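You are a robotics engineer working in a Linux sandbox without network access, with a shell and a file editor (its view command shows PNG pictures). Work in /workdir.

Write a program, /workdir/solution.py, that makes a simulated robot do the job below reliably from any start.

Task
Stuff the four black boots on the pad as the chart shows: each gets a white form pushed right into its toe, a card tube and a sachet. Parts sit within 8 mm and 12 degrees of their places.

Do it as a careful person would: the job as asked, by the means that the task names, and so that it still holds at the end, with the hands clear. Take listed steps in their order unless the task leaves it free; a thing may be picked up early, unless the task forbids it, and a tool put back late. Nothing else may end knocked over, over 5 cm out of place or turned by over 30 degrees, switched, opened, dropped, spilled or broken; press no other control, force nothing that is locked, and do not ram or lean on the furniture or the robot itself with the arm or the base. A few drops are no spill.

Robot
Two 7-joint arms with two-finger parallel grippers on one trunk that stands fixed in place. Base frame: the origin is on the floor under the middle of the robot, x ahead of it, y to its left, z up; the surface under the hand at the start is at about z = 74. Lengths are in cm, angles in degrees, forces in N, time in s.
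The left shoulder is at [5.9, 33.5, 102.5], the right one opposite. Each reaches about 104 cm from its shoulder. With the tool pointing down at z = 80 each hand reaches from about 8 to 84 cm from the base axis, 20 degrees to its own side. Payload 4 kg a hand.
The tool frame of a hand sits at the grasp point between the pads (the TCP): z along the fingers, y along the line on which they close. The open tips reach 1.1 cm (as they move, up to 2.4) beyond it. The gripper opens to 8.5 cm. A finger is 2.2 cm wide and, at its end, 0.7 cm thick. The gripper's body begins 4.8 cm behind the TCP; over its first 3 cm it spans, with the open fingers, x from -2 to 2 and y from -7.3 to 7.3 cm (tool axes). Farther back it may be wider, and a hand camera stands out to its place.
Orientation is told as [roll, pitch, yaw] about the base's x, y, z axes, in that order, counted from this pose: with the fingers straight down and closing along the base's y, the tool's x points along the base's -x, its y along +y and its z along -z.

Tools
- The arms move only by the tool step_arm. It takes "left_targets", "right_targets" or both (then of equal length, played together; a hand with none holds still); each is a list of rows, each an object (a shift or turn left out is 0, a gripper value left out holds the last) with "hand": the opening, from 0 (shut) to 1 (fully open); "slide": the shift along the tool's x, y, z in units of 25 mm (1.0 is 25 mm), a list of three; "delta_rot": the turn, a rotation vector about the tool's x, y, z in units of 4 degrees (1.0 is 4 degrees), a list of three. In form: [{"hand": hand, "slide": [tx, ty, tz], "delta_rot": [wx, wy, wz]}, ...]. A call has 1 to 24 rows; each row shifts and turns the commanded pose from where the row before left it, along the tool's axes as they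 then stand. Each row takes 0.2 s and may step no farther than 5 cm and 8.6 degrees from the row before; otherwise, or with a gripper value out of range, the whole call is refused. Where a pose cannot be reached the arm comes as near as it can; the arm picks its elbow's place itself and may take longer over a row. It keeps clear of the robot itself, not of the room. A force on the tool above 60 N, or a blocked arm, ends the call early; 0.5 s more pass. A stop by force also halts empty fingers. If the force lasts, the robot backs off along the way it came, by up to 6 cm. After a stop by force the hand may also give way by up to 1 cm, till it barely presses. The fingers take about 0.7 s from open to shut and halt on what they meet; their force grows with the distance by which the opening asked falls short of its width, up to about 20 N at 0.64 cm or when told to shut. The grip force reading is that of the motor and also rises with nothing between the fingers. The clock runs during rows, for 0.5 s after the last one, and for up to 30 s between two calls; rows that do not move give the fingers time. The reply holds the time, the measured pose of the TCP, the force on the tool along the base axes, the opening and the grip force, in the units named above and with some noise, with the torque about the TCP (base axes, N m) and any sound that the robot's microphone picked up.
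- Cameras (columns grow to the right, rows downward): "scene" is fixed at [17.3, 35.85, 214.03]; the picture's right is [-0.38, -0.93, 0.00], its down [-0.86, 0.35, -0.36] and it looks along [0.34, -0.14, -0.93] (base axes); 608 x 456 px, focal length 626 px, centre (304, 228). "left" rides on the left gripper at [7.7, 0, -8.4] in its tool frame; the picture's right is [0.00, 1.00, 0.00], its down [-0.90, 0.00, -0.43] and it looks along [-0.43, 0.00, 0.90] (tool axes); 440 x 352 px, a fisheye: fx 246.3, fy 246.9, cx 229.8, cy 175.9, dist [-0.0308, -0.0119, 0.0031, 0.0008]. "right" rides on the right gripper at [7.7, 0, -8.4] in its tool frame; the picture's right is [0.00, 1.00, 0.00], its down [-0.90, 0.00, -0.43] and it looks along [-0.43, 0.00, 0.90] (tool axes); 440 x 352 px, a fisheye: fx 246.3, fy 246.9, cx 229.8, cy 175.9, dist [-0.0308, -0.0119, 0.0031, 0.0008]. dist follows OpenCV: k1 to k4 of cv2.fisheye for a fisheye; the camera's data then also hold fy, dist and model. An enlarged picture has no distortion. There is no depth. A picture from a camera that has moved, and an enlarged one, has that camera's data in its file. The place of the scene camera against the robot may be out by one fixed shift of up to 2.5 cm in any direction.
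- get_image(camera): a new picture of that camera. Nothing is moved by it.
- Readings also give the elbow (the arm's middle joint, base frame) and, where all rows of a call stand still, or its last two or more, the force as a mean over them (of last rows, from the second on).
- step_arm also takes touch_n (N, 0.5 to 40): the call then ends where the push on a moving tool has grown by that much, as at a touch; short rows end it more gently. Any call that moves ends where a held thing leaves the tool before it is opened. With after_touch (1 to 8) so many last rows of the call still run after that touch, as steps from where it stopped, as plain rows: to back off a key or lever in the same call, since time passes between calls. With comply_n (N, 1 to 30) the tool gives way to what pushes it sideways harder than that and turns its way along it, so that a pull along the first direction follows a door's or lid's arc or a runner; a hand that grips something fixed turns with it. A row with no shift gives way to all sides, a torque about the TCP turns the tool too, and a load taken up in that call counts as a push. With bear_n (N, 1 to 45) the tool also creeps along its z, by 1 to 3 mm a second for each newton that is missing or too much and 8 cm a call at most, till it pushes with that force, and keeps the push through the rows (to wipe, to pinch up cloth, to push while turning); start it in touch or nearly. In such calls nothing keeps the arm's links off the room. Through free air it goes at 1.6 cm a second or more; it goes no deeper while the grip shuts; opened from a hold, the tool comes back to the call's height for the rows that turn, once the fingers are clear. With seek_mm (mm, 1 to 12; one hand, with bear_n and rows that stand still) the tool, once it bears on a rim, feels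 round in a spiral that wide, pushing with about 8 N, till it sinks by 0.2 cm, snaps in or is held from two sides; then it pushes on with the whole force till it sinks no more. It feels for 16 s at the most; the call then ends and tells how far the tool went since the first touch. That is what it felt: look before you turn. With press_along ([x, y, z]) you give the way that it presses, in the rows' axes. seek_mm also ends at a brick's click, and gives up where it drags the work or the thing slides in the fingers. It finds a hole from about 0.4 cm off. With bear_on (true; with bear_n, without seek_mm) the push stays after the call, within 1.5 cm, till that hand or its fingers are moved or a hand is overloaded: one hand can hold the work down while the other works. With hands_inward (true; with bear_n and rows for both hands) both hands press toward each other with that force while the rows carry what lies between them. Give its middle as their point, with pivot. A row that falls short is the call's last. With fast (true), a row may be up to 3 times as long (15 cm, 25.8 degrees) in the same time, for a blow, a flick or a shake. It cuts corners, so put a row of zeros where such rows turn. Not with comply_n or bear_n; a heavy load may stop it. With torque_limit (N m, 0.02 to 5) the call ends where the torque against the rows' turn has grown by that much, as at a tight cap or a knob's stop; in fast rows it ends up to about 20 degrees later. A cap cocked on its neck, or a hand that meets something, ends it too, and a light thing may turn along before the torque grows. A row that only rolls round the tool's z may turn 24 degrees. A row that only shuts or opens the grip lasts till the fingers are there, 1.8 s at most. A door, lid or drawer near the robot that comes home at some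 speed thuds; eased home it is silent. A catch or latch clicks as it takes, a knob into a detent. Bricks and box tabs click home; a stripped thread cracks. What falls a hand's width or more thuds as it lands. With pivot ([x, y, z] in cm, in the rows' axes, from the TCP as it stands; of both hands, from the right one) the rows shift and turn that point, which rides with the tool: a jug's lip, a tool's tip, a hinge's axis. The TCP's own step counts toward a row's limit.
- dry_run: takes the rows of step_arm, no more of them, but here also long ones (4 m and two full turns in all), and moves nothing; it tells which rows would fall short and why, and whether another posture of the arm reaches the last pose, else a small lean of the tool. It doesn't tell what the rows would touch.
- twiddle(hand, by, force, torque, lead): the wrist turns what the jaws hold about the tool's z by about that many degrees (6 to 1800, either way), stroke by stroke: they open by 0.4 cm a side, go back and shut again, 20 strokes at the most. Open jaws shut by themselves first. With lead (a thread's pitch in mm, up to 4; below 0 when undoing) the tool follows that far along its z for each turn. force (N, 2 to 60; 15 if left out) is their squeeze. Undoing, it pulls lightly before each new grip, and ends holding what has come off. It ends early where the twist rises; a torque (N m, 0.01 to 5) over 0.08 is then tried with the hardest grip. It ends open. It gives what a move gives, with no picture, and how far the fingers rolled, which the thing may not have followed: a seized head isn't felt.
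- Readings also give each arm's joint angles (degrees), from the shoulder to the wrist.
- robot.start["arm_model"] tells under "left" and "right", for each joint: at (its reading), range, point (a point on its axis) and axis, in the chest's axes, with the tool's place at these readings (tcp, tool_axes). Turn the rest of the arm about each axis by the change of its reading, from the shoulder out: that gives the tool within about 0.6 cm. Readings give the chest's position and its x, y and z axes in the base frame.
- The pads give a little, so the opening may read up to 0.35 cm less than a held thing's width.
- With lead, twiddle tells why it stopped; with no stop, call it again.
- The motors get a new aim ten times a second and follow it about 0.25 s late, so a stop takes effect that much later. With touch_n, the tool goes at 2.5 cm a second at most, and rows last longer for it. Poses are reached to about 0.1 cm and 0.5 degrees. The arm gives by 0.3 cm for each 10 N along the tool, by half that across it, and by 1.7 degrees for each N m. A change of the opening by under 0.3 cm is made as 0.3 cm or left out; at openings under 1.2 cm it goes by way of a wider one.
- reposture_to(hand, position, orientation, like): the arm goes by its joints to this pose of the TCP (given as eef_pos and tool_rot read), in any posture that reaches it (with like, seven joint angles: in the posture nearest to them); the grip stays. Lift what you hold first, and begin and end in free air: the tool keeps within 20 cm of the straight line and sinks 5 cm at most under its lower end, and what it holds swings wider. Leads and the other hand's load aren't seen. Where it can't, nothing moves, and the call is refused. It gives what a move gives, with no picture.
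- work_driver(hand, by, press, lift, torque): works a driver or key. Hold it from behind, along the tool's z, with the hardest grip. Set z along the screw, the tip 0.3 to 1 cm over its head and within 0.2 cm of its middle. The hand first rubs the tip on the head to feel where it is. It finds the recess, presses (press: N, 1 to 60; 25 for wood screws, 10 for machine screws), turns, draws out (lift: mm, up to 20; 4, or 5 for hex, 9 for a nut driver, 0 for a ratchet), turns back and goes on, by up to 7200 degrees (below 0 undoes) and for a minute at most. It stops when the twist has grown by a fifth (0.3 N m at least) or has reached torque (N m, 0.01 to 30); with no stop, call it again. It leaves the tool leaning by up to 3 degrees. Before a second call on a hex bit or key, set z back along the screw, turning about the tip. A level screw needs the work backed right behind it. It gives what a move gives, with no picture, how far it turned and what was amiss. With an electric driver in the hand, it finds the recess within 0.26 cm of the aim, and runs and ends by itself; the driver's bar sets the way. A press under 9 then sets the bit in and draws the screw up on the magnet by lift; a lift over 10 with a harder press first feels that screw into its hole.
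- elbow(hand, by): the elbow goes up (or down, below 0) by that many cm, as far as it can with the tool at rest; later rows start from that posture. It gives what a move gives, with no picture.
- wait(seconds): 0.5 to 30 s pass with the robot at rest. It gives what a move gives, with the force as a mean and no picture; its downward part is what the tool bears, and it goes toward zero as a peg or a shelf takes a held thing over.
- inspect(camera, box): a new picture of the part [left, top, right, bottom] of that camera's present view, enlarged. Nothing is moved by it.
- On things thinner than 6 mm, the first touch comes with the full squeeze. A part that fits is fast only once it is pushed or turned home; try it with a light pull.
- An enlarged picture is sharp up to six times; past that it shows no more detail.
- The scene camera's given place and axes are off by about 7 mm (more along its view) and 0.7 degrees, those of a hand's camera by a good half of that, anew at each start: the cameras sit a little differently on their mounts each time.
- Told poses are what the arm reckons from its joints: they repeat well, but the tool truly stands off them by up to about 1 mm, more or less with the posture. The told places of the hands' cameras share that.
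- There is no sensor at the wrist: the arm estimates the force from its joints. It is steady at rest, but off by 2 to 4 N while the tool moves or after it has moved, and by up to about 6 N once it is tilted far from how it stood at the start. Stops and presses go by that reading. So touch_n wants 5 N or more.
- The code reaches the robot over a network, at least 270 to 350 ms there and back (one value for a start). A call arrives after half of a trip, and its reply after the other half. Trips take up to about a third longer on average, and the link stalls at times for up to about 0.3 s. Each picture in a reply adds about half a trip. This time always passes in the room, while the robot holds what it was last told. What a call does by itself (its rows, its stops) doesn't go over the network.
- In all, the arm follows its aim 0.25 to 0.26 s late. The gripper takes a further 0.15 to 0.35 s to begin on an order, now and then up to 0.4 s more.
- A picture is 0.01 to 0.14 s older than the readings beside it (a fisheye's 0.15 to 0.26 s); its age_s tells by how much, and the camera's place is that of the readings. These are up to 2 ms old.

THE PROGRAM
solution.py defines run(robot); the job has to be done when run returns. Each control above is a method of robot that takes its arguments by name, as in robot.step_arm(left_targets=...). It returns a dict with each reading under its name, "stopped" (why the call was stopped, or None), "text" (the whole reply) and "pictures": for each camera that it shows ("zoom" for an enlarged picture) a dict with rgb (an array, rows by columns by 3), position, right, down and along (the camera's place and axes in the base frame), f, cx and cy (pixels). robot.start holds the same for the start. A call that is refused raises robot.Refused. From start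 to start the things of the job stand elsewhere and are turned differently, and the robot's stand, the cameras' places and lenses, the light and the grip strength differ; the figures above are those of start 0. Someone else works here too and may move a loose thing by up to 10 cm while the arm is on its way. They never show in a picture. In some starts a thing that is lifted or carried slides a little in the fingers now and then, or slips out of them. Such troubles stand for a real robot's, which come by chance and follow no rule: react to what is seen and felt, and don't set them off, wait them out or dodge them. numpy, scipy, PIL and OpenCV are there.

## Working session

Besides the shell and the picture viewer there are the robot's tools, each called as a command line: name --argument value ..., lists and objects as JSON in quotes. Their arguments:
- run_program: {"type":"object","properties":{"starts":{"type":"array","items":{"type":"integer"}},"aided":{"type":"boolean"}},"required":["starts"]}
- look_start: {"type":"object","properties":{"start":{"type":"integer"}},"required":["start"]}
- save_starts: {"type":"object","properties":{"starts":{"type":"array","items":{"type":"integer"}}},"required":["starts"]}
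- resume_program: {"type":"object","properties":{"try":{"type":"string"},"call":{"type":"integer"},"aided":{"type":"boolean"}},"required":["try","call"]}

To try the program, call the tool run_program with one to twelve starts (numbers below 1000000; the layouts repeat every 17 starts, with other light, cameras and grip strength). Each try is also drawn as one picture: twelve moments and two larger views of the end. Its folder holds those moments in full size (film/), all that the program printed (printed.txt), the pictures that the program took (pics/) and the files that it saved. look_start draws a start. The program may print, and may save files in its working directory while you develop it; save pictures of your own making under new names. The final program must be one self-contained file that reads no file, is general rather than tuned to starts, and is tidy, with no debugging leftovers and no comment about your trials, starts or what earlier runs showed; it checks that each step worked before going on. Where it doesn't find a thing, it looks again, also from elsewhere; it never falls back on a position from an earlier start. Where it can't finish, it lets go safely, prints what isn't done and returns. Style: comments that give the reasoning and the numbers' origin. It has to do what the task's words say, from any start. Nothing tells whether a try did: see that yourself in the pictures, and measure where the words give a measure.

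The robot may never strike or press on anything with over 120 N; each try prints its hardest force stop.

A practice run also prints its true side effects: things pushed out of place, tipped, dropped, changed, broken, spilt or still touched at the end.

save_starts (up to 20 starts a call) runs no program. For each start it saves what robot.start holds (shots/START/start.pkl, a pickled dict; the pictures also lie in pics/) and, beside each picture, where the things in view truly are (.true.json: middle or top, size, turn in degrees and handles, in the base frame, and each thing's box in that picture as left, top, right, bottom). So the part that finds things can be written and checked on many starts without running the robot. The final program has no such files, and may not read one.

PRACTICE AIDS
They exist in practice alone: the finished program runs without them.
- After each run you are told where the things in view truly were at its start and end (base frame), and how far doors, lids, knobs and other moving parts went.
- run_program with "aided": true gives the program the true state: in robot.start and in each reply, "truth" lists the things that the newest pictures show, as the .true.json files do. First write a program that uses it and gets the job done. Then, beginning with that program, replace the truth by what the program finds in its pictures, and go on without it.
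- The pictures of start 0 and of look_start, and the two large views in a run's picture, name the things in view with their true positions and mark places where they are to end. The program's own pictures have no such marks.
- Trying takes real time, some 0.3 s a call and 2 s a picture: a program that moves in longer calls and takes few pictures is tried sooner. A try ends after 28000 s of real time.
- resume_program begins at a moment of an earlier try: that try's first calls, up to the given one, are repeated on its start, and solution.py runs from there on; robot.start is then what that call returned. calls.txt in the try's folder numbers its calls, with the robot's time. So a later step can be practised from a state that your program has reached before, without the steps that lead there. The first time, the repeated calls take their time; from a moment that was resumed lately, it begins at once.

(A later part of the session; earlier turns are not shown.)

```bash
cd /workdir && cat src/g_grips.py; sed -n 1,300p src/h_job.py
```

```text
# ---------------------------------------------------------------- grips

class Grip(NamedTuple):
    pose: np.ndarray  # of the tool in the thing's frame
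    opening: float  # the gap to come with
    squeeze: float  # the gap asked for
    widths: tuple  # between which the gap reads when the thing is held
    release: float  # the gap to let go with
    dislike: float = 0  # in units of merit


def pinch(M, opening=2.6, dislike=0):
    """A firm hold on a thin wall, with the pads 2 cm over its edge; M lies 1 cm inside of that edge."""
    return Grip(M @ shift(z=-1.4), opening, 0, (0.05, 1.3), 1.6, dislike)  # a flat wall reads 0.12, a curved one 0.7


def tongue_pinch(roll, lean, side):
    """A form's tongue is part of a cylinder that slopes by 44 degrees. The fingers come from behind and aside."""
    along, out = np.array([cos(44), 0, -sin(44)]), np.array([sin(44), 0, cos(44)])
    normal, round_ = cos(roll) * out + sin(roll) * Y, cos(roll) * Y - sin(roll) * out
    middle = np.array([-7.9, 0, 9.45]) - 3.9 * out + 3.65 * normal + (lean / 90 + cos(lean)) * along
    return pose(axes_along(cos(lean) * along - sin(lean) * round_, side * normal), middle)


def wall_pinch(i, lean, side):
    """Anywhere on the form's rear edge, at its point i."""
    normal, edge = FORM_NORMALS[0, i], unit(FORM[0, i + 1] - FORM[0, i - 1])
    inward = unit(np.cross(edge, normal) * np.sign(np.cross(edge, normal)[0]))
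    return pose(axes_along(cos(lean) * inward + sin(lean) * edge, side * normal), FORM[0, i] + inward)


TONGUE_GRIPS = [pinch(tongue_pinch(*angles), dislike=0.7 * k) for k, angles in
                enumerate(((18, 30, -1), (20, 35, -1), (15, 25, -1), (20, 40, -1), (18, 30, 1), (20, 35, 1)))]
WALL_GRIPS = [pinch(wall_pinch(i, lean, side), 3.2, abs(lean) / 25)
              for i in (1, 2, 4, 7, 10, 20, 23, 26, 28, 29) for lean in range(-45, 46, 15) for side in (-1, 1)]
# A tube stands 2 cm out of a boot, so the pads go just under its end. Asking for 0.4 cm less than its width gives
# about 11 N. The steep tilts serve for a tube that lies.
TUBE_GRIPS = [Grip(shift(z=15.3) @ pointing(0, tilt) @ shift(z=-0.85), 8, 5.1, (5.18, 5.9), 6.8, abs(tilt - 20) / 15)
              for tilt in (20, 10, 30, 40, 0, 50, 58, -50, -58)]
WAIST_GRIPS = [Grip(shift(z=z) @ pointing(0, tilt) @ shift(z=-0.3), 7, 5.1, (5.18, 5.9), 6.8, abs(z - 8) / 4)
               for z in (8, 11.5, 15) for tilt in (90, 70, 110, -90, -70, -110)]
# By the front of its mouth a boot hangs about level, and the inner finger passes a tube.
BOOT_GRIPS = [pinch(shift(-0.8, 0, 91) @ pointing(azimuth, tilt), 3.4) for tilt in (0, 15, 30) for azimuth in (90, -90)]
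# A sachet is taken by its faces. The steep tilts serve for one that stands on a long edge.
FACE_GRIPS = [Grip(shift(z=4.3) @ pointing(0, tilt) @ shift(z=-1.4), 3, 0, (0.4, 1.2), 1.8, tilt / 8)
              for tilt in (0, 15, 30, 45, 60)]
# One that lies flat is taken lightly by its edges, with the fingers aslant and their corners 1 mm over the ground.
EDGE_GRIPS = [Grip(shift(0, 0.28, 4.5) @ pointing(90, tilt) @ spin(180 * Z) @ shift(1.1, 0, -tip_reach(4)),
                   5.4, 3.6, (3.68, 4.4), 5, abs(tilt - 50) / 10) for tilt in (50, 40, 60)]


# ---------------------------------------------------------------- the job

# The way of a form down the shaft, for Boot.form_at: steep past the mouth, then flattening under the instep.
WAY_IN = [(-10, 104, 58), (-10, 98, 64), (-9.5, 96, 64), (-8.6, 94, 64), (-7.7, 92, 64), (-7.3, 90, 64),
          (-7.0, 88.6, 63), (-6.5, 86.9, 56), (-5.9, 85, 44), (-5, 83, 32), (-4.3, 82, 26)]
HOME = -4.55  # the tongue's edge is at -3.75 when the form's tip is hard against the toe; 8 mm less will do


def lower(stations, M):
    """The stations that a form at this pose still has to pass."""
    return [(x, z, pitch) for x, z, pitch in stations if z < put(M, FORM_FOOT)[2]] or stations[-1:]


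class Job:
    """The forms lie left of the pad, the tubes and the sachets' rack right of it, and the chart stands behind it."""

    def __init__(self, robot):
        self.arms = self.left, self.right = Arm(robot, "left"), Arm(robot, "right")
        self.working = self.left
        self.views = {}  # each arm's first look round
        self.boots, self.loose, self.pad = [], [], None
        self.wall = 90  # the x of the wall behind the table, until the pad tells more
        self.sought = None  # the loose thing that is being fetched
        self.tried = []  # the arms and grips that the present step has tried
        self.mishaps = Trouble, robot.Refused

    # ------------------------------------------------------------ getting about

    def columns(self, but=None):
        """Everything that is known to stand on the table."""
        things = self.boots + [boot.tube for boot in self.boots if boot.tube] + self.loose
        return np.vstack([np.empty((0, 4))] + [thing.columns() for thing in things if thing is not but])

    def merit(self, arm, poses, gap, room, margin):
        """Above 0 if the arm reaches the poses with the hand this far from the room's columns; at best 6."""
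        slack = arm.slack(poses).min()
        if slack < -3:
            return slack - 50
        return min(slack, 6) + 10 * min(0, clearance(poses, hand_points(gap), room, self.wall) - margin)

    def dislike(self, arm, grip):
        """An arm and a grip that have been tried in this step did not get it done, so others come first."""
        return grip.dislike + sum(0.5 + 1.5 * (used is grip) for by, used in self.tried if by is arm)

    def use(self, arm):
        """One arm works at a time; the other waits out at its own side."""
        if arm is not self.working:
            self.working.park()
        self.working = arm
        return arm

    def look_from(self, stations):
        """A view from the first of the stations (arm, the tool's pose) that can be reached, or None."""
        room = self.columns()
        clear = ((arm, M) for arm, M in stations if self.merit(arm, [M], OPEN, room, 2.5) > 0)
        for arm, M in itertools.islice(clear, 3):
            if way := self.use(arm).finds_way(M, OPEN):
                require(arm.follow(way, OPEN), "the arm was stopped")
                return arm.look()

    def nearest_arms(self, target):
        return sorted(self.arms, key=lambda arm: (norm(target - arm.shoulder) > 75, arm is not self.working))

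    def look_at(self, target, distance, arms=None):
        """A view from about that far above the target, or from as near to there as an arm gets."""
        def above(arm, more, tilt, turn):
            x, y, _ = target - arm.shoulder
            M = pointing(np.degrees(np.arctan2(y, x)) + turn, tilt)
            return arm, shift(*target + (distance + more) * Z - (M @ CAMERA)[:3, 3]) @ M

        arms = arms or self.nearest_arms(target)
        # With the tool tilted by 25.5 degrees the camera looks straight down.
        ways = itertools.product(arms, (0, 4, 8), (25.5, 35, 45, 15), (0, 30, -30, 60, -60, 90, -90))
        view = self.look_from(above(*way) for way in ways) or self.look_from(
            (arm, arm.within_reach(above(arm, more, 40, 0)[1], 2)) for more in (8, 14) for arm in arms)
        require(view, f"no arm gets a view of {np.round(target)}")
        return view

    def look_aslant(self, target, distance, azimuth):
        """A view of the target toward about that azimuth, 25 to 35 degrees from straight down, or None."""
        def toward(arm, more, tilt, turn):
            M = pointing(azimuth + turn + 180 * (tilt < 25), tilt)
            return arm, shift(*target - put(M @ CAMERA, (distance + more) * Z)) @ M

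        ways = itertools.product(self.nearest_arms(target), (0, 5), (60, -10, 52, 0), (0, 25, -25))
        return self.look_from(toward(*way) for way in ways)

    # ------------------------------------------------------------ finding things

    def survey(self, arm):
        """Six views of the arm's half of the table, turned all ways so that they also calibrate its camera."""
        self.use(arm)
        views = []
        for x, y, z, azimuth, tilt in ((48, 10, 112, -60, 15), (44, 16, 114, 0, 35), (48, 26, 112, 60, 20),
                                       (58, 14, 108, -120, 5), (46, -4, 110, 20, 40), (52, 0, 110, 100, 10)):
            y = 22 + y if arm is self.left else -8 - y
            arm.travel(arm.within_reach(shift(x, y, z) @ pointing(azimuth * arm.outward, tilt)), OPEN)
            views.append(arm.look())
        arm.calibration = calibrate(views)
        for view in views:
            view.adjust(*arm.calibration)
        return views

    def take_stock(self):
        for arm in (self.right, self.left):
            self.views[arm] = self.views.get(arm) or self.survey(arm)
        left, right = self.views[self.left], self.views[self.right]
        elsewhere = list(itertools.product((45, 60), (20, 0, 40), [91]))
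        while len(boots := spot(Boot, left + right, (57, 20), (28, 45))[:4]) < 4:
            require(elsewhere, "the four boots were not found")
            left.append(self.look_at(np.array(elsewhere.pop(0)), 25))
        self.boots = sorted(boots, key=lambda boot: -boot.pose[1, 3])
        x, y, _ = self.boots[0].pose[:3, 3] - self.boots[3].pose[:3, 3]
        self.pad = flat(*np.mean([boot.pose[:3, 3] for boot in self.boots], 0), np.degrees(np.arctan2(-x, y)))
        self.wall = self.pad[0, 3] + 44  # it stands 45 to 48 cm behind the pad's middle
        behind = put(self.pad, (23, 0, 80))  # the chart's foot is within 5 cm of here, and up to 12 aside
        elsewhere = [behind + y * Y for y in (15, -15)]
        while not (charts := spot(Chart, left + right, behind, (9, 18))) and elsewhere:
            left.append(self.look_at(elsewhere.pop(), 40))
        self.loose = charts[:1]
        for boot in self.boots[::-1]:
            self.inspect(boot)
            boot.mark = boot.pose
        self.loose += spot(Tube, right, (65, -15), (40, 40))[:4] + spot(Rack, right, (48, -15), (25, 28))[:1]
        left += [self.look_at(put(self.pad, (x, 38, 76)), 40, [self.left]) for x in (-12, 11)]
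        self.loose += list(filter(self.is_loose, spot(Form, left, put(self.pad, (2, 38, 0)), (32, 22))))[:4]
        for kind in (Form, Tube):  # one that is overlooked could be knocked over
            self.known(kind, 4)
        return True

    def at_hand(self, kind):
        return [thing for thing in self.loose if type(thing) is kind]

    def known(self, kind, count=1):
        """The loose things of a kind. For too few the table is searched, first where that kind is laid out."""
        side = 1 if kind is Form else -1
        for x, y in ((-12, 40), (14, 40), (36, 40), (-16, 10), (-16, -16), (-12, -40), (14, -40)):
            if len(self.at_hand(kind)) < count:
                self.rummage(put(self.pad, (x, side * y, 0)), kind)
        if not self.at_hand(kind):
            raise Lost(f"no {kind.__name__.lower()} was found")
        return self.at_hand(kind)

    def rummage(self, place, kind):
        """Look afresh, from above and three sides, for things of a kind within 16 cm of a place, however they lie."""
        target = np.r_[place[:2], 77]
        self.use(min(self.arms, key=lambda arm: norm(target - arm.shoulder)))
        views = [self.look_at(target, 32)] + [self.look_aslant(target, 30, azimuth) for azimuth in (-100, 0, 100)]
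        views = [view for view in views if view]
        for boot, i in itertools.product(self.boots, range(len(views))):
            if norm(boot.centre - views[i].eye) < norm(target - views[i].eye) - 5:
                views[i] = views[i].behind(put(boot.pose, MOUTH[:, 0]))
        found = list(filter(self.is_loose, spot(kind, views, place, (16, 16), kind.fallen)))
        self.loose = found + [old for old in self.loose if type(old) is not kind
                              or all(norm(old.centre - new.centre) > kind.apart for new in found)]
        return found

    def is_loose(self, find):
        """Whether a find can be a thing to take, and is not better known already."""
        def near(things, distance):
            return any(norm((find.centre - thing.centre)[:2]) < distance for thing in things)

        # The table begins 25 cm ahead at the nearest, and the next workplace on it 57 cm from the pad's middle.
        here = find.centre[0] > 25 and abs(put(inv(self.pad), find.centre)[1]) < 57
        for chart in self.at_hand(Chart):  # seen aslant, its white stand passes for a form
            x, y, _ = put(inv(chart.pose), find.centre)
            here &= x < 0 or abs(y) > 23
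        borne = put(find.pose, find.hull)[:, 2].min() < TABLE + 1.5 or near(self.at_hand(Rack), 10)
        racked = [sachet for sachet in self.at_hand(Sachet) if sachet.racked]
        return here and borne and not near(self.boots, 5) and not near(racked, 2)

    def inspect(self, boot, arms=None):
        """Look into a boot from straight above, and note where it stands."""
        for distance in (19, 25, 22):
            view = self.look_at(put(boot.pose, (-7.3, 0, 91)), distance, arms)
            if not boot.refit([view]):
                others = [other for other in self.boots if other is not boot]
                found = [new for new in spot(Boot, [view], boot.pose[:3, 3], (12, 12))
                         if all(norm(new.centre - other.centre) > 6 for other in others)]
                boot.pose = found[0].pose if found else boot.pose
            elif norm((view.eye - boot.centre)[:2]) < 2:
                boot.sharpen(view)
                return view
        raise Trouble("the boot was not seen from above")

    # ------------------------------------------------------------ taking and carrying

    def plan(self, things, grips, goals, rises, margin):
        """The best arm, thing and grip to bring a thing to one of the goals (dislike, pose), and the tool's pose there.

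        The hand has to get straight up by the rises at either end, and to pass the thing's neighbours by the margin.
        The thing's pose is changed to the equal one that suits the grip.
        """
        def best(arm, grip, gap, choices, rise, room, margin):
            tools = [(dislike, M, M @ grip.pose) for dislike, M in choices]
            return max([(self.merit(arm, [T, up(rise, T)], gap, room, margin) - dislike, M)
                        for dislike, M, T in tools if T[2, 2] < -0.3], key=first, default=(-99, None))

        plans = []
        for arm, grip in itertools.product(self.arms, grips):
            placing, goal = best(arm, grip, grip.release, goals, rises[1], self.columns(things[0]), 1)
            for thing in things if placing > -20 else ():
                alike = [(0, M) for M in thing.alike()]
                taking, M = best(arm, grip, grip.opening, alike, rises[0], self.columns(thing), margin)
                # Those nearest to the robot and the boots go first: they are in the way of the others.
                liking = thing.centre[1] / 20 - thing.centre[0] / 60 + 2 * (arm is self.working)
                worth = min(taking, 4) + min(placing, 5) + liking - self.dislike(arm, grip)
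                plans.append((worth, min(taking, placing), arm, thing, M, grip, goal))
        _, least, arm, thing, M, grip, goal = max(plans, key=first, default=(0, -99) + (None,) * 5)
        if least < -8:
            raise Lost(f"no arm gets at the {things[0].name}")
        thing.pose, thing.grip = M, grip
        return self.use(arm), thing, goal @ grip.pose

    def approach(self, arm, thing, station, landmark):
        """Go to the station (a function of the grasp's pose) and look at a landmark again, since it may be moved."""
        self.sought = thing
        self.tried.append((arm, thing.grip))
        goal = thing.pose @ thing.grip.pose
        require(arm.travel(station(goal), thing.grip.opening, [goal, up(8, goal)]), "the arm was stopped")
        if landmark:
            self.find_again(landmark, arm.look())
            require(arm.move(station(thing.pose @ thing.grip.pose), step=1), "the arm was stopped")

    def find_again(self, thing, view):
        """Follow a loose thing, with what stands in it, to where the view shows it. If it is gone, it is forgotten."""
        group = [(other, inv(thing.pose) @ other.pose) for other in self.loose
                 if other is thing or type(thing) is Rack and type(other) is Sachet and other.racked]
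        # Where it is expected a weaker match will do. The second fit follows one that lay at the first one's limit.
        if not all(thing.refit([view], 1.2, 0.75) for _ in range(2)):
            self.forget(thing, *dict(group))
            raise Trouble(f"the {thing.name} is not where it was")
        for other, within in group:
            other.pose = thing.pose @ within

    def forget(self, *things):
        """The first of these is looked for afresh when the robot recovers."""
        self.sought = things[0]
        self.loose = [other for other in self.loose if other not in things]

    def take(self, arm, thing, lift):
        grip = thing.grip
        self.loose = [other for other in self.loose if other is not thing]
        require(arm.move(thing.pose @ grip.pose, step=0.6, touch_n=8), "the hand met something")
        arm.grip(grip.squeeze)
        require(grip.widths[0] < arm.gap < grip.widths[1], f"the {thing.name} is not between the fingers")
        arm.load, thing.in_hand, thing.taken_at = thing, inv(grip.pose), arm.aim
        self.carry(arm, arm.move(up(lift, arm.aim), step=1.5))

    @staticmethod
    def carry(arm, arrived):
        """Check a move made with a load."""
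        thing = arm.load
        if arm.gap < thing.grip.widths[0] or "left the tool" in (arm.stopped or ""):
            arm.load = None
            thing.pose = blend(thing.pose, arm.pose @ thing.in_hand, 0.7)  # the arm stops a little after the fall
            raise Trouble(f"the {thing.name} slipped out")
        require(arrived, "the arm was stopped")

    def check_hold(self, arm, boot, spread, noise):
        """Things slide in the plane of the pads: see how the load lies now, and that the boot is still there."""
        thing, view = arm.load, arm.look()
        expected = arm.pose @ thing.in_hand
        pads = arm.pose @ shift(z=1.2)
        near, far = (fit(thing.shape, [view], expected, np.multiply(spread, k), pads) for k in (1, 3.5))
        M, thing.score = far if far[1] > near[1] + 0.1 else near  # so wide a search could also end on a false edge
        require(thing.score > 0.85 * thing.sure, f"the {thing.name} lies askew in the fingers")
        if norm(put(M, thing.hull) - put(expected, thing.hull)).max() > noise:
            thing.in_hand = inv(arm.pose) @ M
        # The load hides much of the mouth, so only a shift of the boot can be told; held steeply, a tube hides it all.
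        view = view.behind(put(M, thing.hull))
        shown = min(1, view.shows(view.project(put(boot.pose, MOUTH[:, 0]))).sum() / 16)
        B, score = fit(boot.shape, [view], boot.pose, (0.5, 0.5, 0, 0, 0, 0), boot.pose)
        there = score > 0.45 * shown and norm(B[:3, 3] - boot.pose[:3, 3]) < 0.8
        require(there or shown < 0.5, "the boot is not where it was")

    def recover(self):
        """After a trouble: put back what is still held, draw away, and see how things lie now."""
        arm, thing = self.working, self.sought
        if arm.load:
            back = arm.load.taken_at
            if norm(back[:2, 3] - arm.aim[:2, 3]) < 3 or arm.travel(up(6, back)):
                arm.move(back, step=0.5, touch_n=6)
            arm.let_go()
        elif arm.gap < 7:
            arm.grip(arm.gap + 1.2)
        arm.move(arm.aim @ shift(z=-3), up(3, arm.aim @ shift(z=-3)), step=1.5)
        if thing:
            self.rummage(thing.centre, type(thing))

    def on_mark(self, boot):
        """Whether the boot is on its mark; if not, it is put back."""
        off = inv(boot.mark) @ boot.pose
        if norm(off[:2, 3]) < 0.55 and abs(heading(off)) < 4.5:  # what is in it needs the rest of the 8 mm
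            return True

        def merit(choice):
            arm, grip = choice
```

```bash
cd /workdir && sed -n 300,610p src/h_job.py
```

```text
            arm, grip = choice
            poses = [up(z, M @ grip.pose) for M in (boot.pose, boot.mark) for z in (0, 6)]
            return self.merit(arm, poses, grip.opening, self.columns(boot), 1)

        arm, boot.grip = max(itertools.product(self.arms, BOOT_GRIPS), key=merit)
        goal = boot.mark @ boot.grip.pose
        require(self.use(arm).travel(up(5, boot.pose @ boot.grip.pose), boot.grip.opening, [goal]),
                "the arm was stopped")
        self.take(arm, boot, 0.3)
        self.carry(arm, arm.move(up(0.3, goal), goal, step=0.2, angle=1))
        arm.let_go()
        arm.move(up(5, goal), step=1)
        boot.pose = boot.mark
        return False

    # ------------------------------------------------------------ steps 1 and 2: the form

    def form_step(self, boot):
        view = self.inspect(boot, [self.left])
        if boot.is_choked(view):  # this comes first: such a boot cannot be taken by its mouth
            self.unstick_form(boot, view)
        elif not self.on_mark(boot):
            return False
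        elif (x := boot.tongue(view)) is None:
            self.bring_form(boot)
        elif x < HOME:
            self.push_form(boot, x)
        else:
            return True

    def bring_form(self, boot):
        arm, way = self.left, [boot.form_at(*station) for station in WAY_IN]

        def merit(form, grip):
            M = form.pose @ grip.pose
            poses = [M @ shift(z=-back) for back in (0, 3, 6, 10)] + [up(4, M), up(11, M)]
            inside = arm.slack([F @ grip.pose for F in way[1:]]).min()
            taking = self.merit(arm, poses, grip.opening, self.columns(form), 1.5)
            return min(taking, inside, 4) - self.dislike(arm, grip) - form.centre[0] / 50  # the nearest goes first

        forms = self.known(Form)
        choices = [(merit(form, grip), form, grip) for form in forms if form.upright for grip in TONGUE_GRIPS]
        best, form, grip = max(choices, key=first, default=(-99, forms[0], None))
        if best < -12:
            return self.right_form(form)
        form.grip = grip
        self.approach(self.use(arm), form, lambda M: M @ shift(z=-10), form)
        self.take(arm, form, 6)
        self.carry(arm, arm.travel(arm.within_reach(way[0] @ grip.pose), then=[F @ grip.pose for F in way[1:]]))
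        self.check_hold(arm, boot, (0.15, 0, 0, 0, 5, 0), 0)
        self.carry(arm, arm.move(way[1] @ inv(form.in_hand), step=1.5))
        self.lead_form(arm, boot, WAY_IN[2:])

    def lead_form(self, arm, boot, stations):
        """Lead the held form down through the stations and let go. From the last of WAY_IN it slides on by itself."""
        form = arm.load
        for _ in range(2):  # the force estimate is rough, so a mere brush with the lining can end the first go
            way = [boot.form_at(*station) @ inv(form.in_hand) for station in lower(stations, arm.aim @ form.in_hand)]
            arrived = arm.move(*way, step=0.5, angle=3, touch_n=8)
            self.carry(arm, True)
            if arrived:
                break
        arm.let_go()
        arm.move(arm.aim @ shift(z=-3), up(3, arm.aim @ shift(z=-6)), step=0.8)

    def unstick_form(self, boot, view):
        """A form that slips or is let go early sticks in the shaft. It is taken again and led on."""
        arm = self.left
        form = boot.stuck_form([view, self.look_at(put(boot.pose, (-14, 0, 91)), 21, [arm])])
        rest = lower(WAY_IN, form.pose)

        def choice(grip, stations, room):
            M = form.pose @ grip.pose
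            poses = [M @ shift(z=-5), M] + [boot.form_at(*station) @ grip.pose for station in stations]
            return self.merit(arm, poses, grip.opening, room, 0.3) - self.dislike(arm, grip), grip, stations

        # A tongue that leans far out over the toe may be out of reach. The form is then first tipped back by a wall.
        best, form.grip, stations = max((choice(grip, rest, self.columns(boot)) for grip in TONGUE_GRIPS), key=first)
        if best < -2 and (steep := [(x, z, pitch) for x, z, pitch in rest if pitch > 50]):
            best, form.grip, stations = max((choice(grip, steep, self.columns()) for grip in WALL_GRIPS), key=first)
        require(best > -12, "the arm does not get at the form in the boot")
        self.tried.append((arm, form.grip))
        goal = form.pose @ form.grip.pose
        require(arm.travel(goal @ shift(z=-5), 3.2, [goal]), "the arm was stopped")
        self.take(arm, form, 0)
        self.lead_form(arm, boot, stations)

    def right_form(self, form):
        """Take a form that has fallen over, or lies awkwardly, by its rear edge and set it on its feet, nose first."""
        room, takes = self.columns(form), []
        for arm, grip in itertools.product(self.arms, WALL_GRIPS):
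            poses = [form.pose @ grip.pose @ shift(z=-back) for back in (0, 3, 7)]
            taking = self.merit(arm, poses + [up(12, poses[0])], grip.opening, room, 0.8)
            takes.append((taking - self.dislike(arm, grip), arm, grip))
        # Places where the forms are laid out, those with the most room beside them first.
        places = [self.pad @ shift(x, y, TABLE) for x in range(-10, 15, 4) for y in range(32, 49, 4)]
        places.sort(key=lambda M: -clearance([up(5, M)], Form.hull, room + (0, 0, 0, 99), self.wall))
        # With its tip on the table it falls back on its feet from up to 67 degrees.
        goals = [(pitch / 8, M @ shift(7.9, 0, 0.8) @ spin(yaw * Z) @ spin(pitch * Y) @ shift(-7.9, 0, -0.5))
                 for M in places[:4] for yaw in (0, -20, 20) for pitch in (10, 20, 30, 40, 50)]
        plans = []
        for taking, arm, grip in sorted(takes, key=first)[-16:]:
            for dislike, M in goals:
                poses = [M @ grip.pose, up(8, M @ grip.pose), M @ grip.pose @ shift(z=-5)]
                placing = self.merit(arm, poses, 3.2, room, 1.5)
                plans.append((min(taking, 3) + min(placing, 3) - dislike, min(taking, placing), arm, grip, M))
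        _, least, arm, form.grip, M = max(plans, key=first)
        if least < -8:
            self.forget(form)  # it may have been made out wrongly
            raise Lost("no arm gets at the form")
        self.approach(self.use(arm), form, lambda M: M @ shift(z=-7), form)
        self.take(arm, form, 8)
        goal = M @ form.grip.pose
        self.carry(arm, arm.travel(up(5, goal), then=[goal]))
        arm.move(goal, step=0.5, touch_n=7)
        arm.let_go(3.2)
        arm.move(arm.aim @ shift(z=-5), step=1)
        form.pose = M
        self.rummage(form.centre, Form)

    def push_form(self, boot, x):
        """The fingers go down behind the tongue, at x, and push it forward, leaning so as to clear the mouth.

        Their way is given as the x and z of their tips in the boot's frame, and their lean toward the toe.
        """
        arm = self.working
        if x > -10.1:
            gap, start = 0, max(x - 1.5, -10.9)
            lean = max(-21, 5.3 * (start + 6.3))
            way = [(start + 0.3, 95, 0.6 * lean), (start, 91, lean), (start, tongue_height(x) - 0.9, lean)]
            way += [(a, np.interp(a, (-10.5, -6.5, -4.9), (86.8, 85.5, 85.3)), min(9, 5.3 * (a + 6.2)))
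                    for a in np.linspace(start + 0.8, -4.85, 5)]
            way += [(-5.3, 85.8, 5), (-6, 95, 3)]
        else:  # It has rocked back and sticks in the heel, 1 cm from the wall. One finger fits in and draws it free.
            gap = 2.4
            way = [(-10.6, 95, -15), (-11.3, 91, -21), (-11.45, 86.1, -21),
                   (-10.5, 86.5, -21), (-9.5, 87.2, -18), (-9.8, 95, -10)]
        tip = shift(0, 0, tip_reach(gap))
        way = max(([boot.pose @ shift(a, 0, z) @ spin(-lean * Y) @ shift(gap / 2) @ spin(roll * Z) @ DOWN @ inv(tip)
                    for a, z, lean in way] for roll in (90, -90)), key=lambda poses: arm.slack(poses).min())
        require(arm.travel(way[0], gap, way[1:]), "the arm was stopped")
        arm.move(*way[1:3], step=0.6, touch_n=7)
        if arm.pose[2, 3] < way[2][2, 3] + 1.2:  # else the fingers have come down on something
            arm.move(*way[3:-2], step=0.4, angle=3)
            arm.move(way[-2], step=1)
        arm.move(way[-1], step=1)

    # ------------------------------------------------------------ step 3: the tube

    def tube_step(self, boot):
        boot.tube = boot.see_tube(self.inspect(boot))
        if not self.on_mark(boot):
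            return False
        if boot.tube is None:
            self.bring_tube(boot)
        elif norm((boot.tube.pose - boot.pose @ HEEL)[:2, 3]) > 0.45:
            self.shift_tube(boot)
        else:
            return True

    @staticmethod
    def heel_goals(boot):
        return [(0, boot.pose @ HEEL @ spin(yaw * Z)) for yaw in YAWS]

    def bring_tube(self, boot):
        tubes = self.known(Tube)
        try:
            arm, tube, place = self.plan(tubes, TUBE_GRIPS, self.heel_goals(boot), (12, 18), 0.8)
        except Lost:
            return self.lay_out(tubes)
        self.approach(arm, tube, lambda M: up(5, M), tube)
        self.take(arm, tube, 4)
        aside = shift(*-6 * unit(place[:3, 0] * (1, 1, 0)))  # lets the camera see the boot's mouth past the tube
        self.carry(arm, arm.travel(arm.within_reach(aside @ up(19, place)), then=[up(18, place), place]))
        self.check_hold(arm, boot, (0.4, 0.15, 0.4, 0, 4, 0), 0.6)
        self.stand_tube(arm, boot, [18 * Z, 15 * Z])

    def lay_out(self, tubes):
        """A tube that lies where no hand gets at its end is taken by its waist and laid down in the open."""
        places = [self.pad @ shift(x, y) @ resting(TUBE_OUT + 0.2, 0, -90) @ shift(z=-8)
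                  for x in range(0, 21, 4) for y in range(-46, -33, 4)]
        room = self.columns(tubes[0]) + (0, 0, 0, 99)
        place = max(places, key=lambda M: clearance([up(5, M)], Tube.hull, room, self.wall) - M[0, 3] / 20)
        goals = [(0, place @ spin(yaw * Z)) for yaw in YAWS]
        arm, tube, goal = self.plan(tubes, WAIST_GRIPS, goals, (8, 8), 0.3)
        self.approach(arm, tube, lambda M: up(7, M), tube)
        self.take(arm, tube, 8)
        self.carry(arm, arm.travel(up(4, goal), then=[goal]))
        arm.move(goal, step=0.5, touch_n=7)
        arm.let_go()
        arm.move(up(6, arm.aim), step=1)
        self.rummage(put(place, tube.middle), Tube)

    def shift_tube(self, boot, by_way_of=(0.2 * Z,)):
        """Lift the tube just off the insole and stand it on its place anew."""
        tube = boot.tube
        arm, _, place = self.plan([tube], TUBE_GRIPS, self.heel_goals(boot), (5, 5), 0.8)
        require(arm.travel(up(4, tube.pose @ tube.grip.pose), 7.5, [tube.pose @ tube.grip.pose]), "the arm was stopped")
        self.take(arm, tube, 0.2)
        self.stand_tube(arm, boot, by_way_of)

    def stand_tube(self, arm, boot, by_way_of):
        """Put the held tube on the heel, after the given offsets from there."""
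        held, goal = arm.aim @ arm.load.in_hand, boot.pose @ HEEL
        square = spin(np.degrees(np.cross(held[:3, 2], goal[:3, 2])))
        place = shift(*goal[:3, 3]) @ square @ shift(*-held[:3, 3]) @ arm.aim
        self.carry(arm, arm.move(*[shift(*offset) @ place for offset in by_way_of], step=1.5))
        arm.move(up(0.05, place), step=0.5, touch_n=7)
        self.carry(arm, arm.pose[2, 3] < place[2, 3] + 1.2)  # it may have slid down in the fingers by this much
        arm.let_go()
        arm.move(up(4, arm.aim), step=1.2)

    # ------------------------------------------------------------ step 4: the sachet

    def sachet_step(self, boot):
        if not self.tube_step(boot):
            return False
        zoom = self.working.zoom(put(boot.tube.pose, 4.5 * Z))
        if not boot.has_sachet(zoom):
            self.bring_sachet(boot)
        elif (aside := boot.sachet_lean(zoom)) is not None and boot.nudges < 4:
            self.right_sachet(boot, unit(aside))
        else:
            high = boot.tube.pose[2, 3] > HEEL[2, 3] + 0.6
            boot.flaw = "its tube stands high" if high else None if aside is None else "its sachet leans"
            return True

    def right_sachet(self, boot, aside):
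        """Stand up a sachet that leans on the wall, by moving the tube until its hollow takes one of the edges.

        The tube goes to and fro along the sachet's width, within its play in the boot. It rises as it goes, which
        keeps the sachet's corner from sticking and draws its top up.
        """
        boot.nudges += 1
        ahead = np.cross(aside, Z) * np.sign(np.cross(aside, Z) @ boot.pose[:3, 0])
        corners = [0.15 * Z, 0.95 * ahead + 2.8 * Z, 1.15 * ahead + 0.15 * Z, 0.4 * ahead + 0.15 * Z,
                   -0.15 * ahead + 2.8 * Z, -0.35 * ahead + 0.15 * Z, 0.15 * Z]
        self.shift_tube(boot, np.vstack([np.linspace(a, b, 10) for a, b in zip(corners, corners[1:])]))

    def bring_sachet(self, boot):
        if not self.at_hand(Sachet):
            rack = self.known(Rack)[0]
            view = self.look_at(rack.centre, 26, [self.right])
            self.find_again(rack, view)
            self.loose += rack.sachets(view)
        # Those that have been dropped come last, when the others are out of their way, and each gets two tries in turn.
        sachets = sorted(self.known(Sachet), key=lambda sachet: -sachet.score)
        sachets = [sachet for sachet in sachets if sachet.racked] or [sachets[len(self.tried) // 2 % len(sachets)]]
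        lies = abs(sachets[0].pose[2, 1]) > 0.5
        # Let go with its width along the boot and its edge at the front wall, which slopes under it, it slides
        # down in the wall's hollow and stays upright. Held by its edges it goes less deep, and may have to lean.
        top = put(boot.tube.pose, TUBE_LONG * Z)
        ways = [(1.5, lean) for lean in (0, -8, -16)] if lies else [(2.5, 0)]
        goals = [(abs((yaw + 90) % 180 - 90) / 10 - lean / 4,
                  flat(*top, heading(boot.pose) + yaw) @ spin(lean * X) @ shift(z=-depth))
                 for yaw in YAWS for depth, lean in ways]
        arm, sachet, drop = self.plan(sachets, EDGE_GRIPS if lies else FACE_GRIPS, goals, (7, 7), 0.1)
        # On the way to its faces the camera sees only a sachet's edge, so the rack is the landmark.
        landmark = self.known(Rack)[0] if sachet.racked else sachet if lies else None
        self.approach(arm, sachet, lambda M: up(6, M), landmark)
        self.take(arm, sachet, 6)
        self.carry(arm, arm.travel(up(5, drop), then=[drop]))
        tube = boot.see_tube(arm.look().behind(put(arm.pose @ sachet.in_hand, sachet.hull)))
        require(tube or drop[2, 2] > -cos(20), "the tube is not where it was")  # fingers that come aslant hide it
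        drop = shift(*(put((tube or boot.tube).pose, TUBE_LONG * Z) - top) * (1, 1, 0)) @ drop
        self.carry(arm, arm.move(up(4.5, drop), step=1))
        self.carry(arm, arm.move(drop, shift(*0.14 * boot.pose[:3, 0]) @ drop, step=0.4, touch_n=6))
        arm.let_go()
        boot.served = True
        arm.move(up(5, arm.aim), step=1.5)

    # ------------------------------------------------------------ the whole

    def persist(self, step, *boot):
        """A step looks, and acts on what it sees. It is repeated until the look shows that it is done."""
        troubles, self.tried = 0, []
        for _ in range(16):
            self.sought = None
            try:
                if step(*boot):
                    return True
            except self.mishaps as trouble:
                print(f"Trouble: {trouble}.")
                troubles += 1
                with contextlib.suppress(*self.mishaps):
                    self.recover()
                if troubles == 5 or isinstance(trouble, Lost):
                    break
        return False

    def run(self):
        undone = []
        if not self.persist(self.take_stock):
            undone.append("all of it: the boots were not found")
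        boots = [] if undone else list(self.boots)
        # The sachets come twice: the second round is a last look at each boot, its tube and its sachet.
        for name, step, order in (("form", self.form_step, 1), ("tube", self.tube_step, 1),
                                  ("sachet", self.sachet_step, -1), ("last check", self.sachet_step, 1)):
            # A boot that fails gets another go after the others: what was in the way may be gone by then.
            for boot in [boot for boot in boots[::order] if not self.persist(step, boot)]:
                if not self.persist(step, boot):
                    undone.append(f"boot {self.boots.index(boot) + 1} from the left, from the {name} on")
                    boots.remove(boot)
        undone += [f"boot {self.boots.index(boot) + 1} from the left, {boot.flaw}" for boot in boots if boot.flaw]
        with contextlib.suppress(*self.mishaps):
            self.working.park()
        print("Not done: " + "; ".join(undone) + "." if undone else "Done: each boot has its form, tube and sachet.")


def run(robot):
    Job(robot).run()
```

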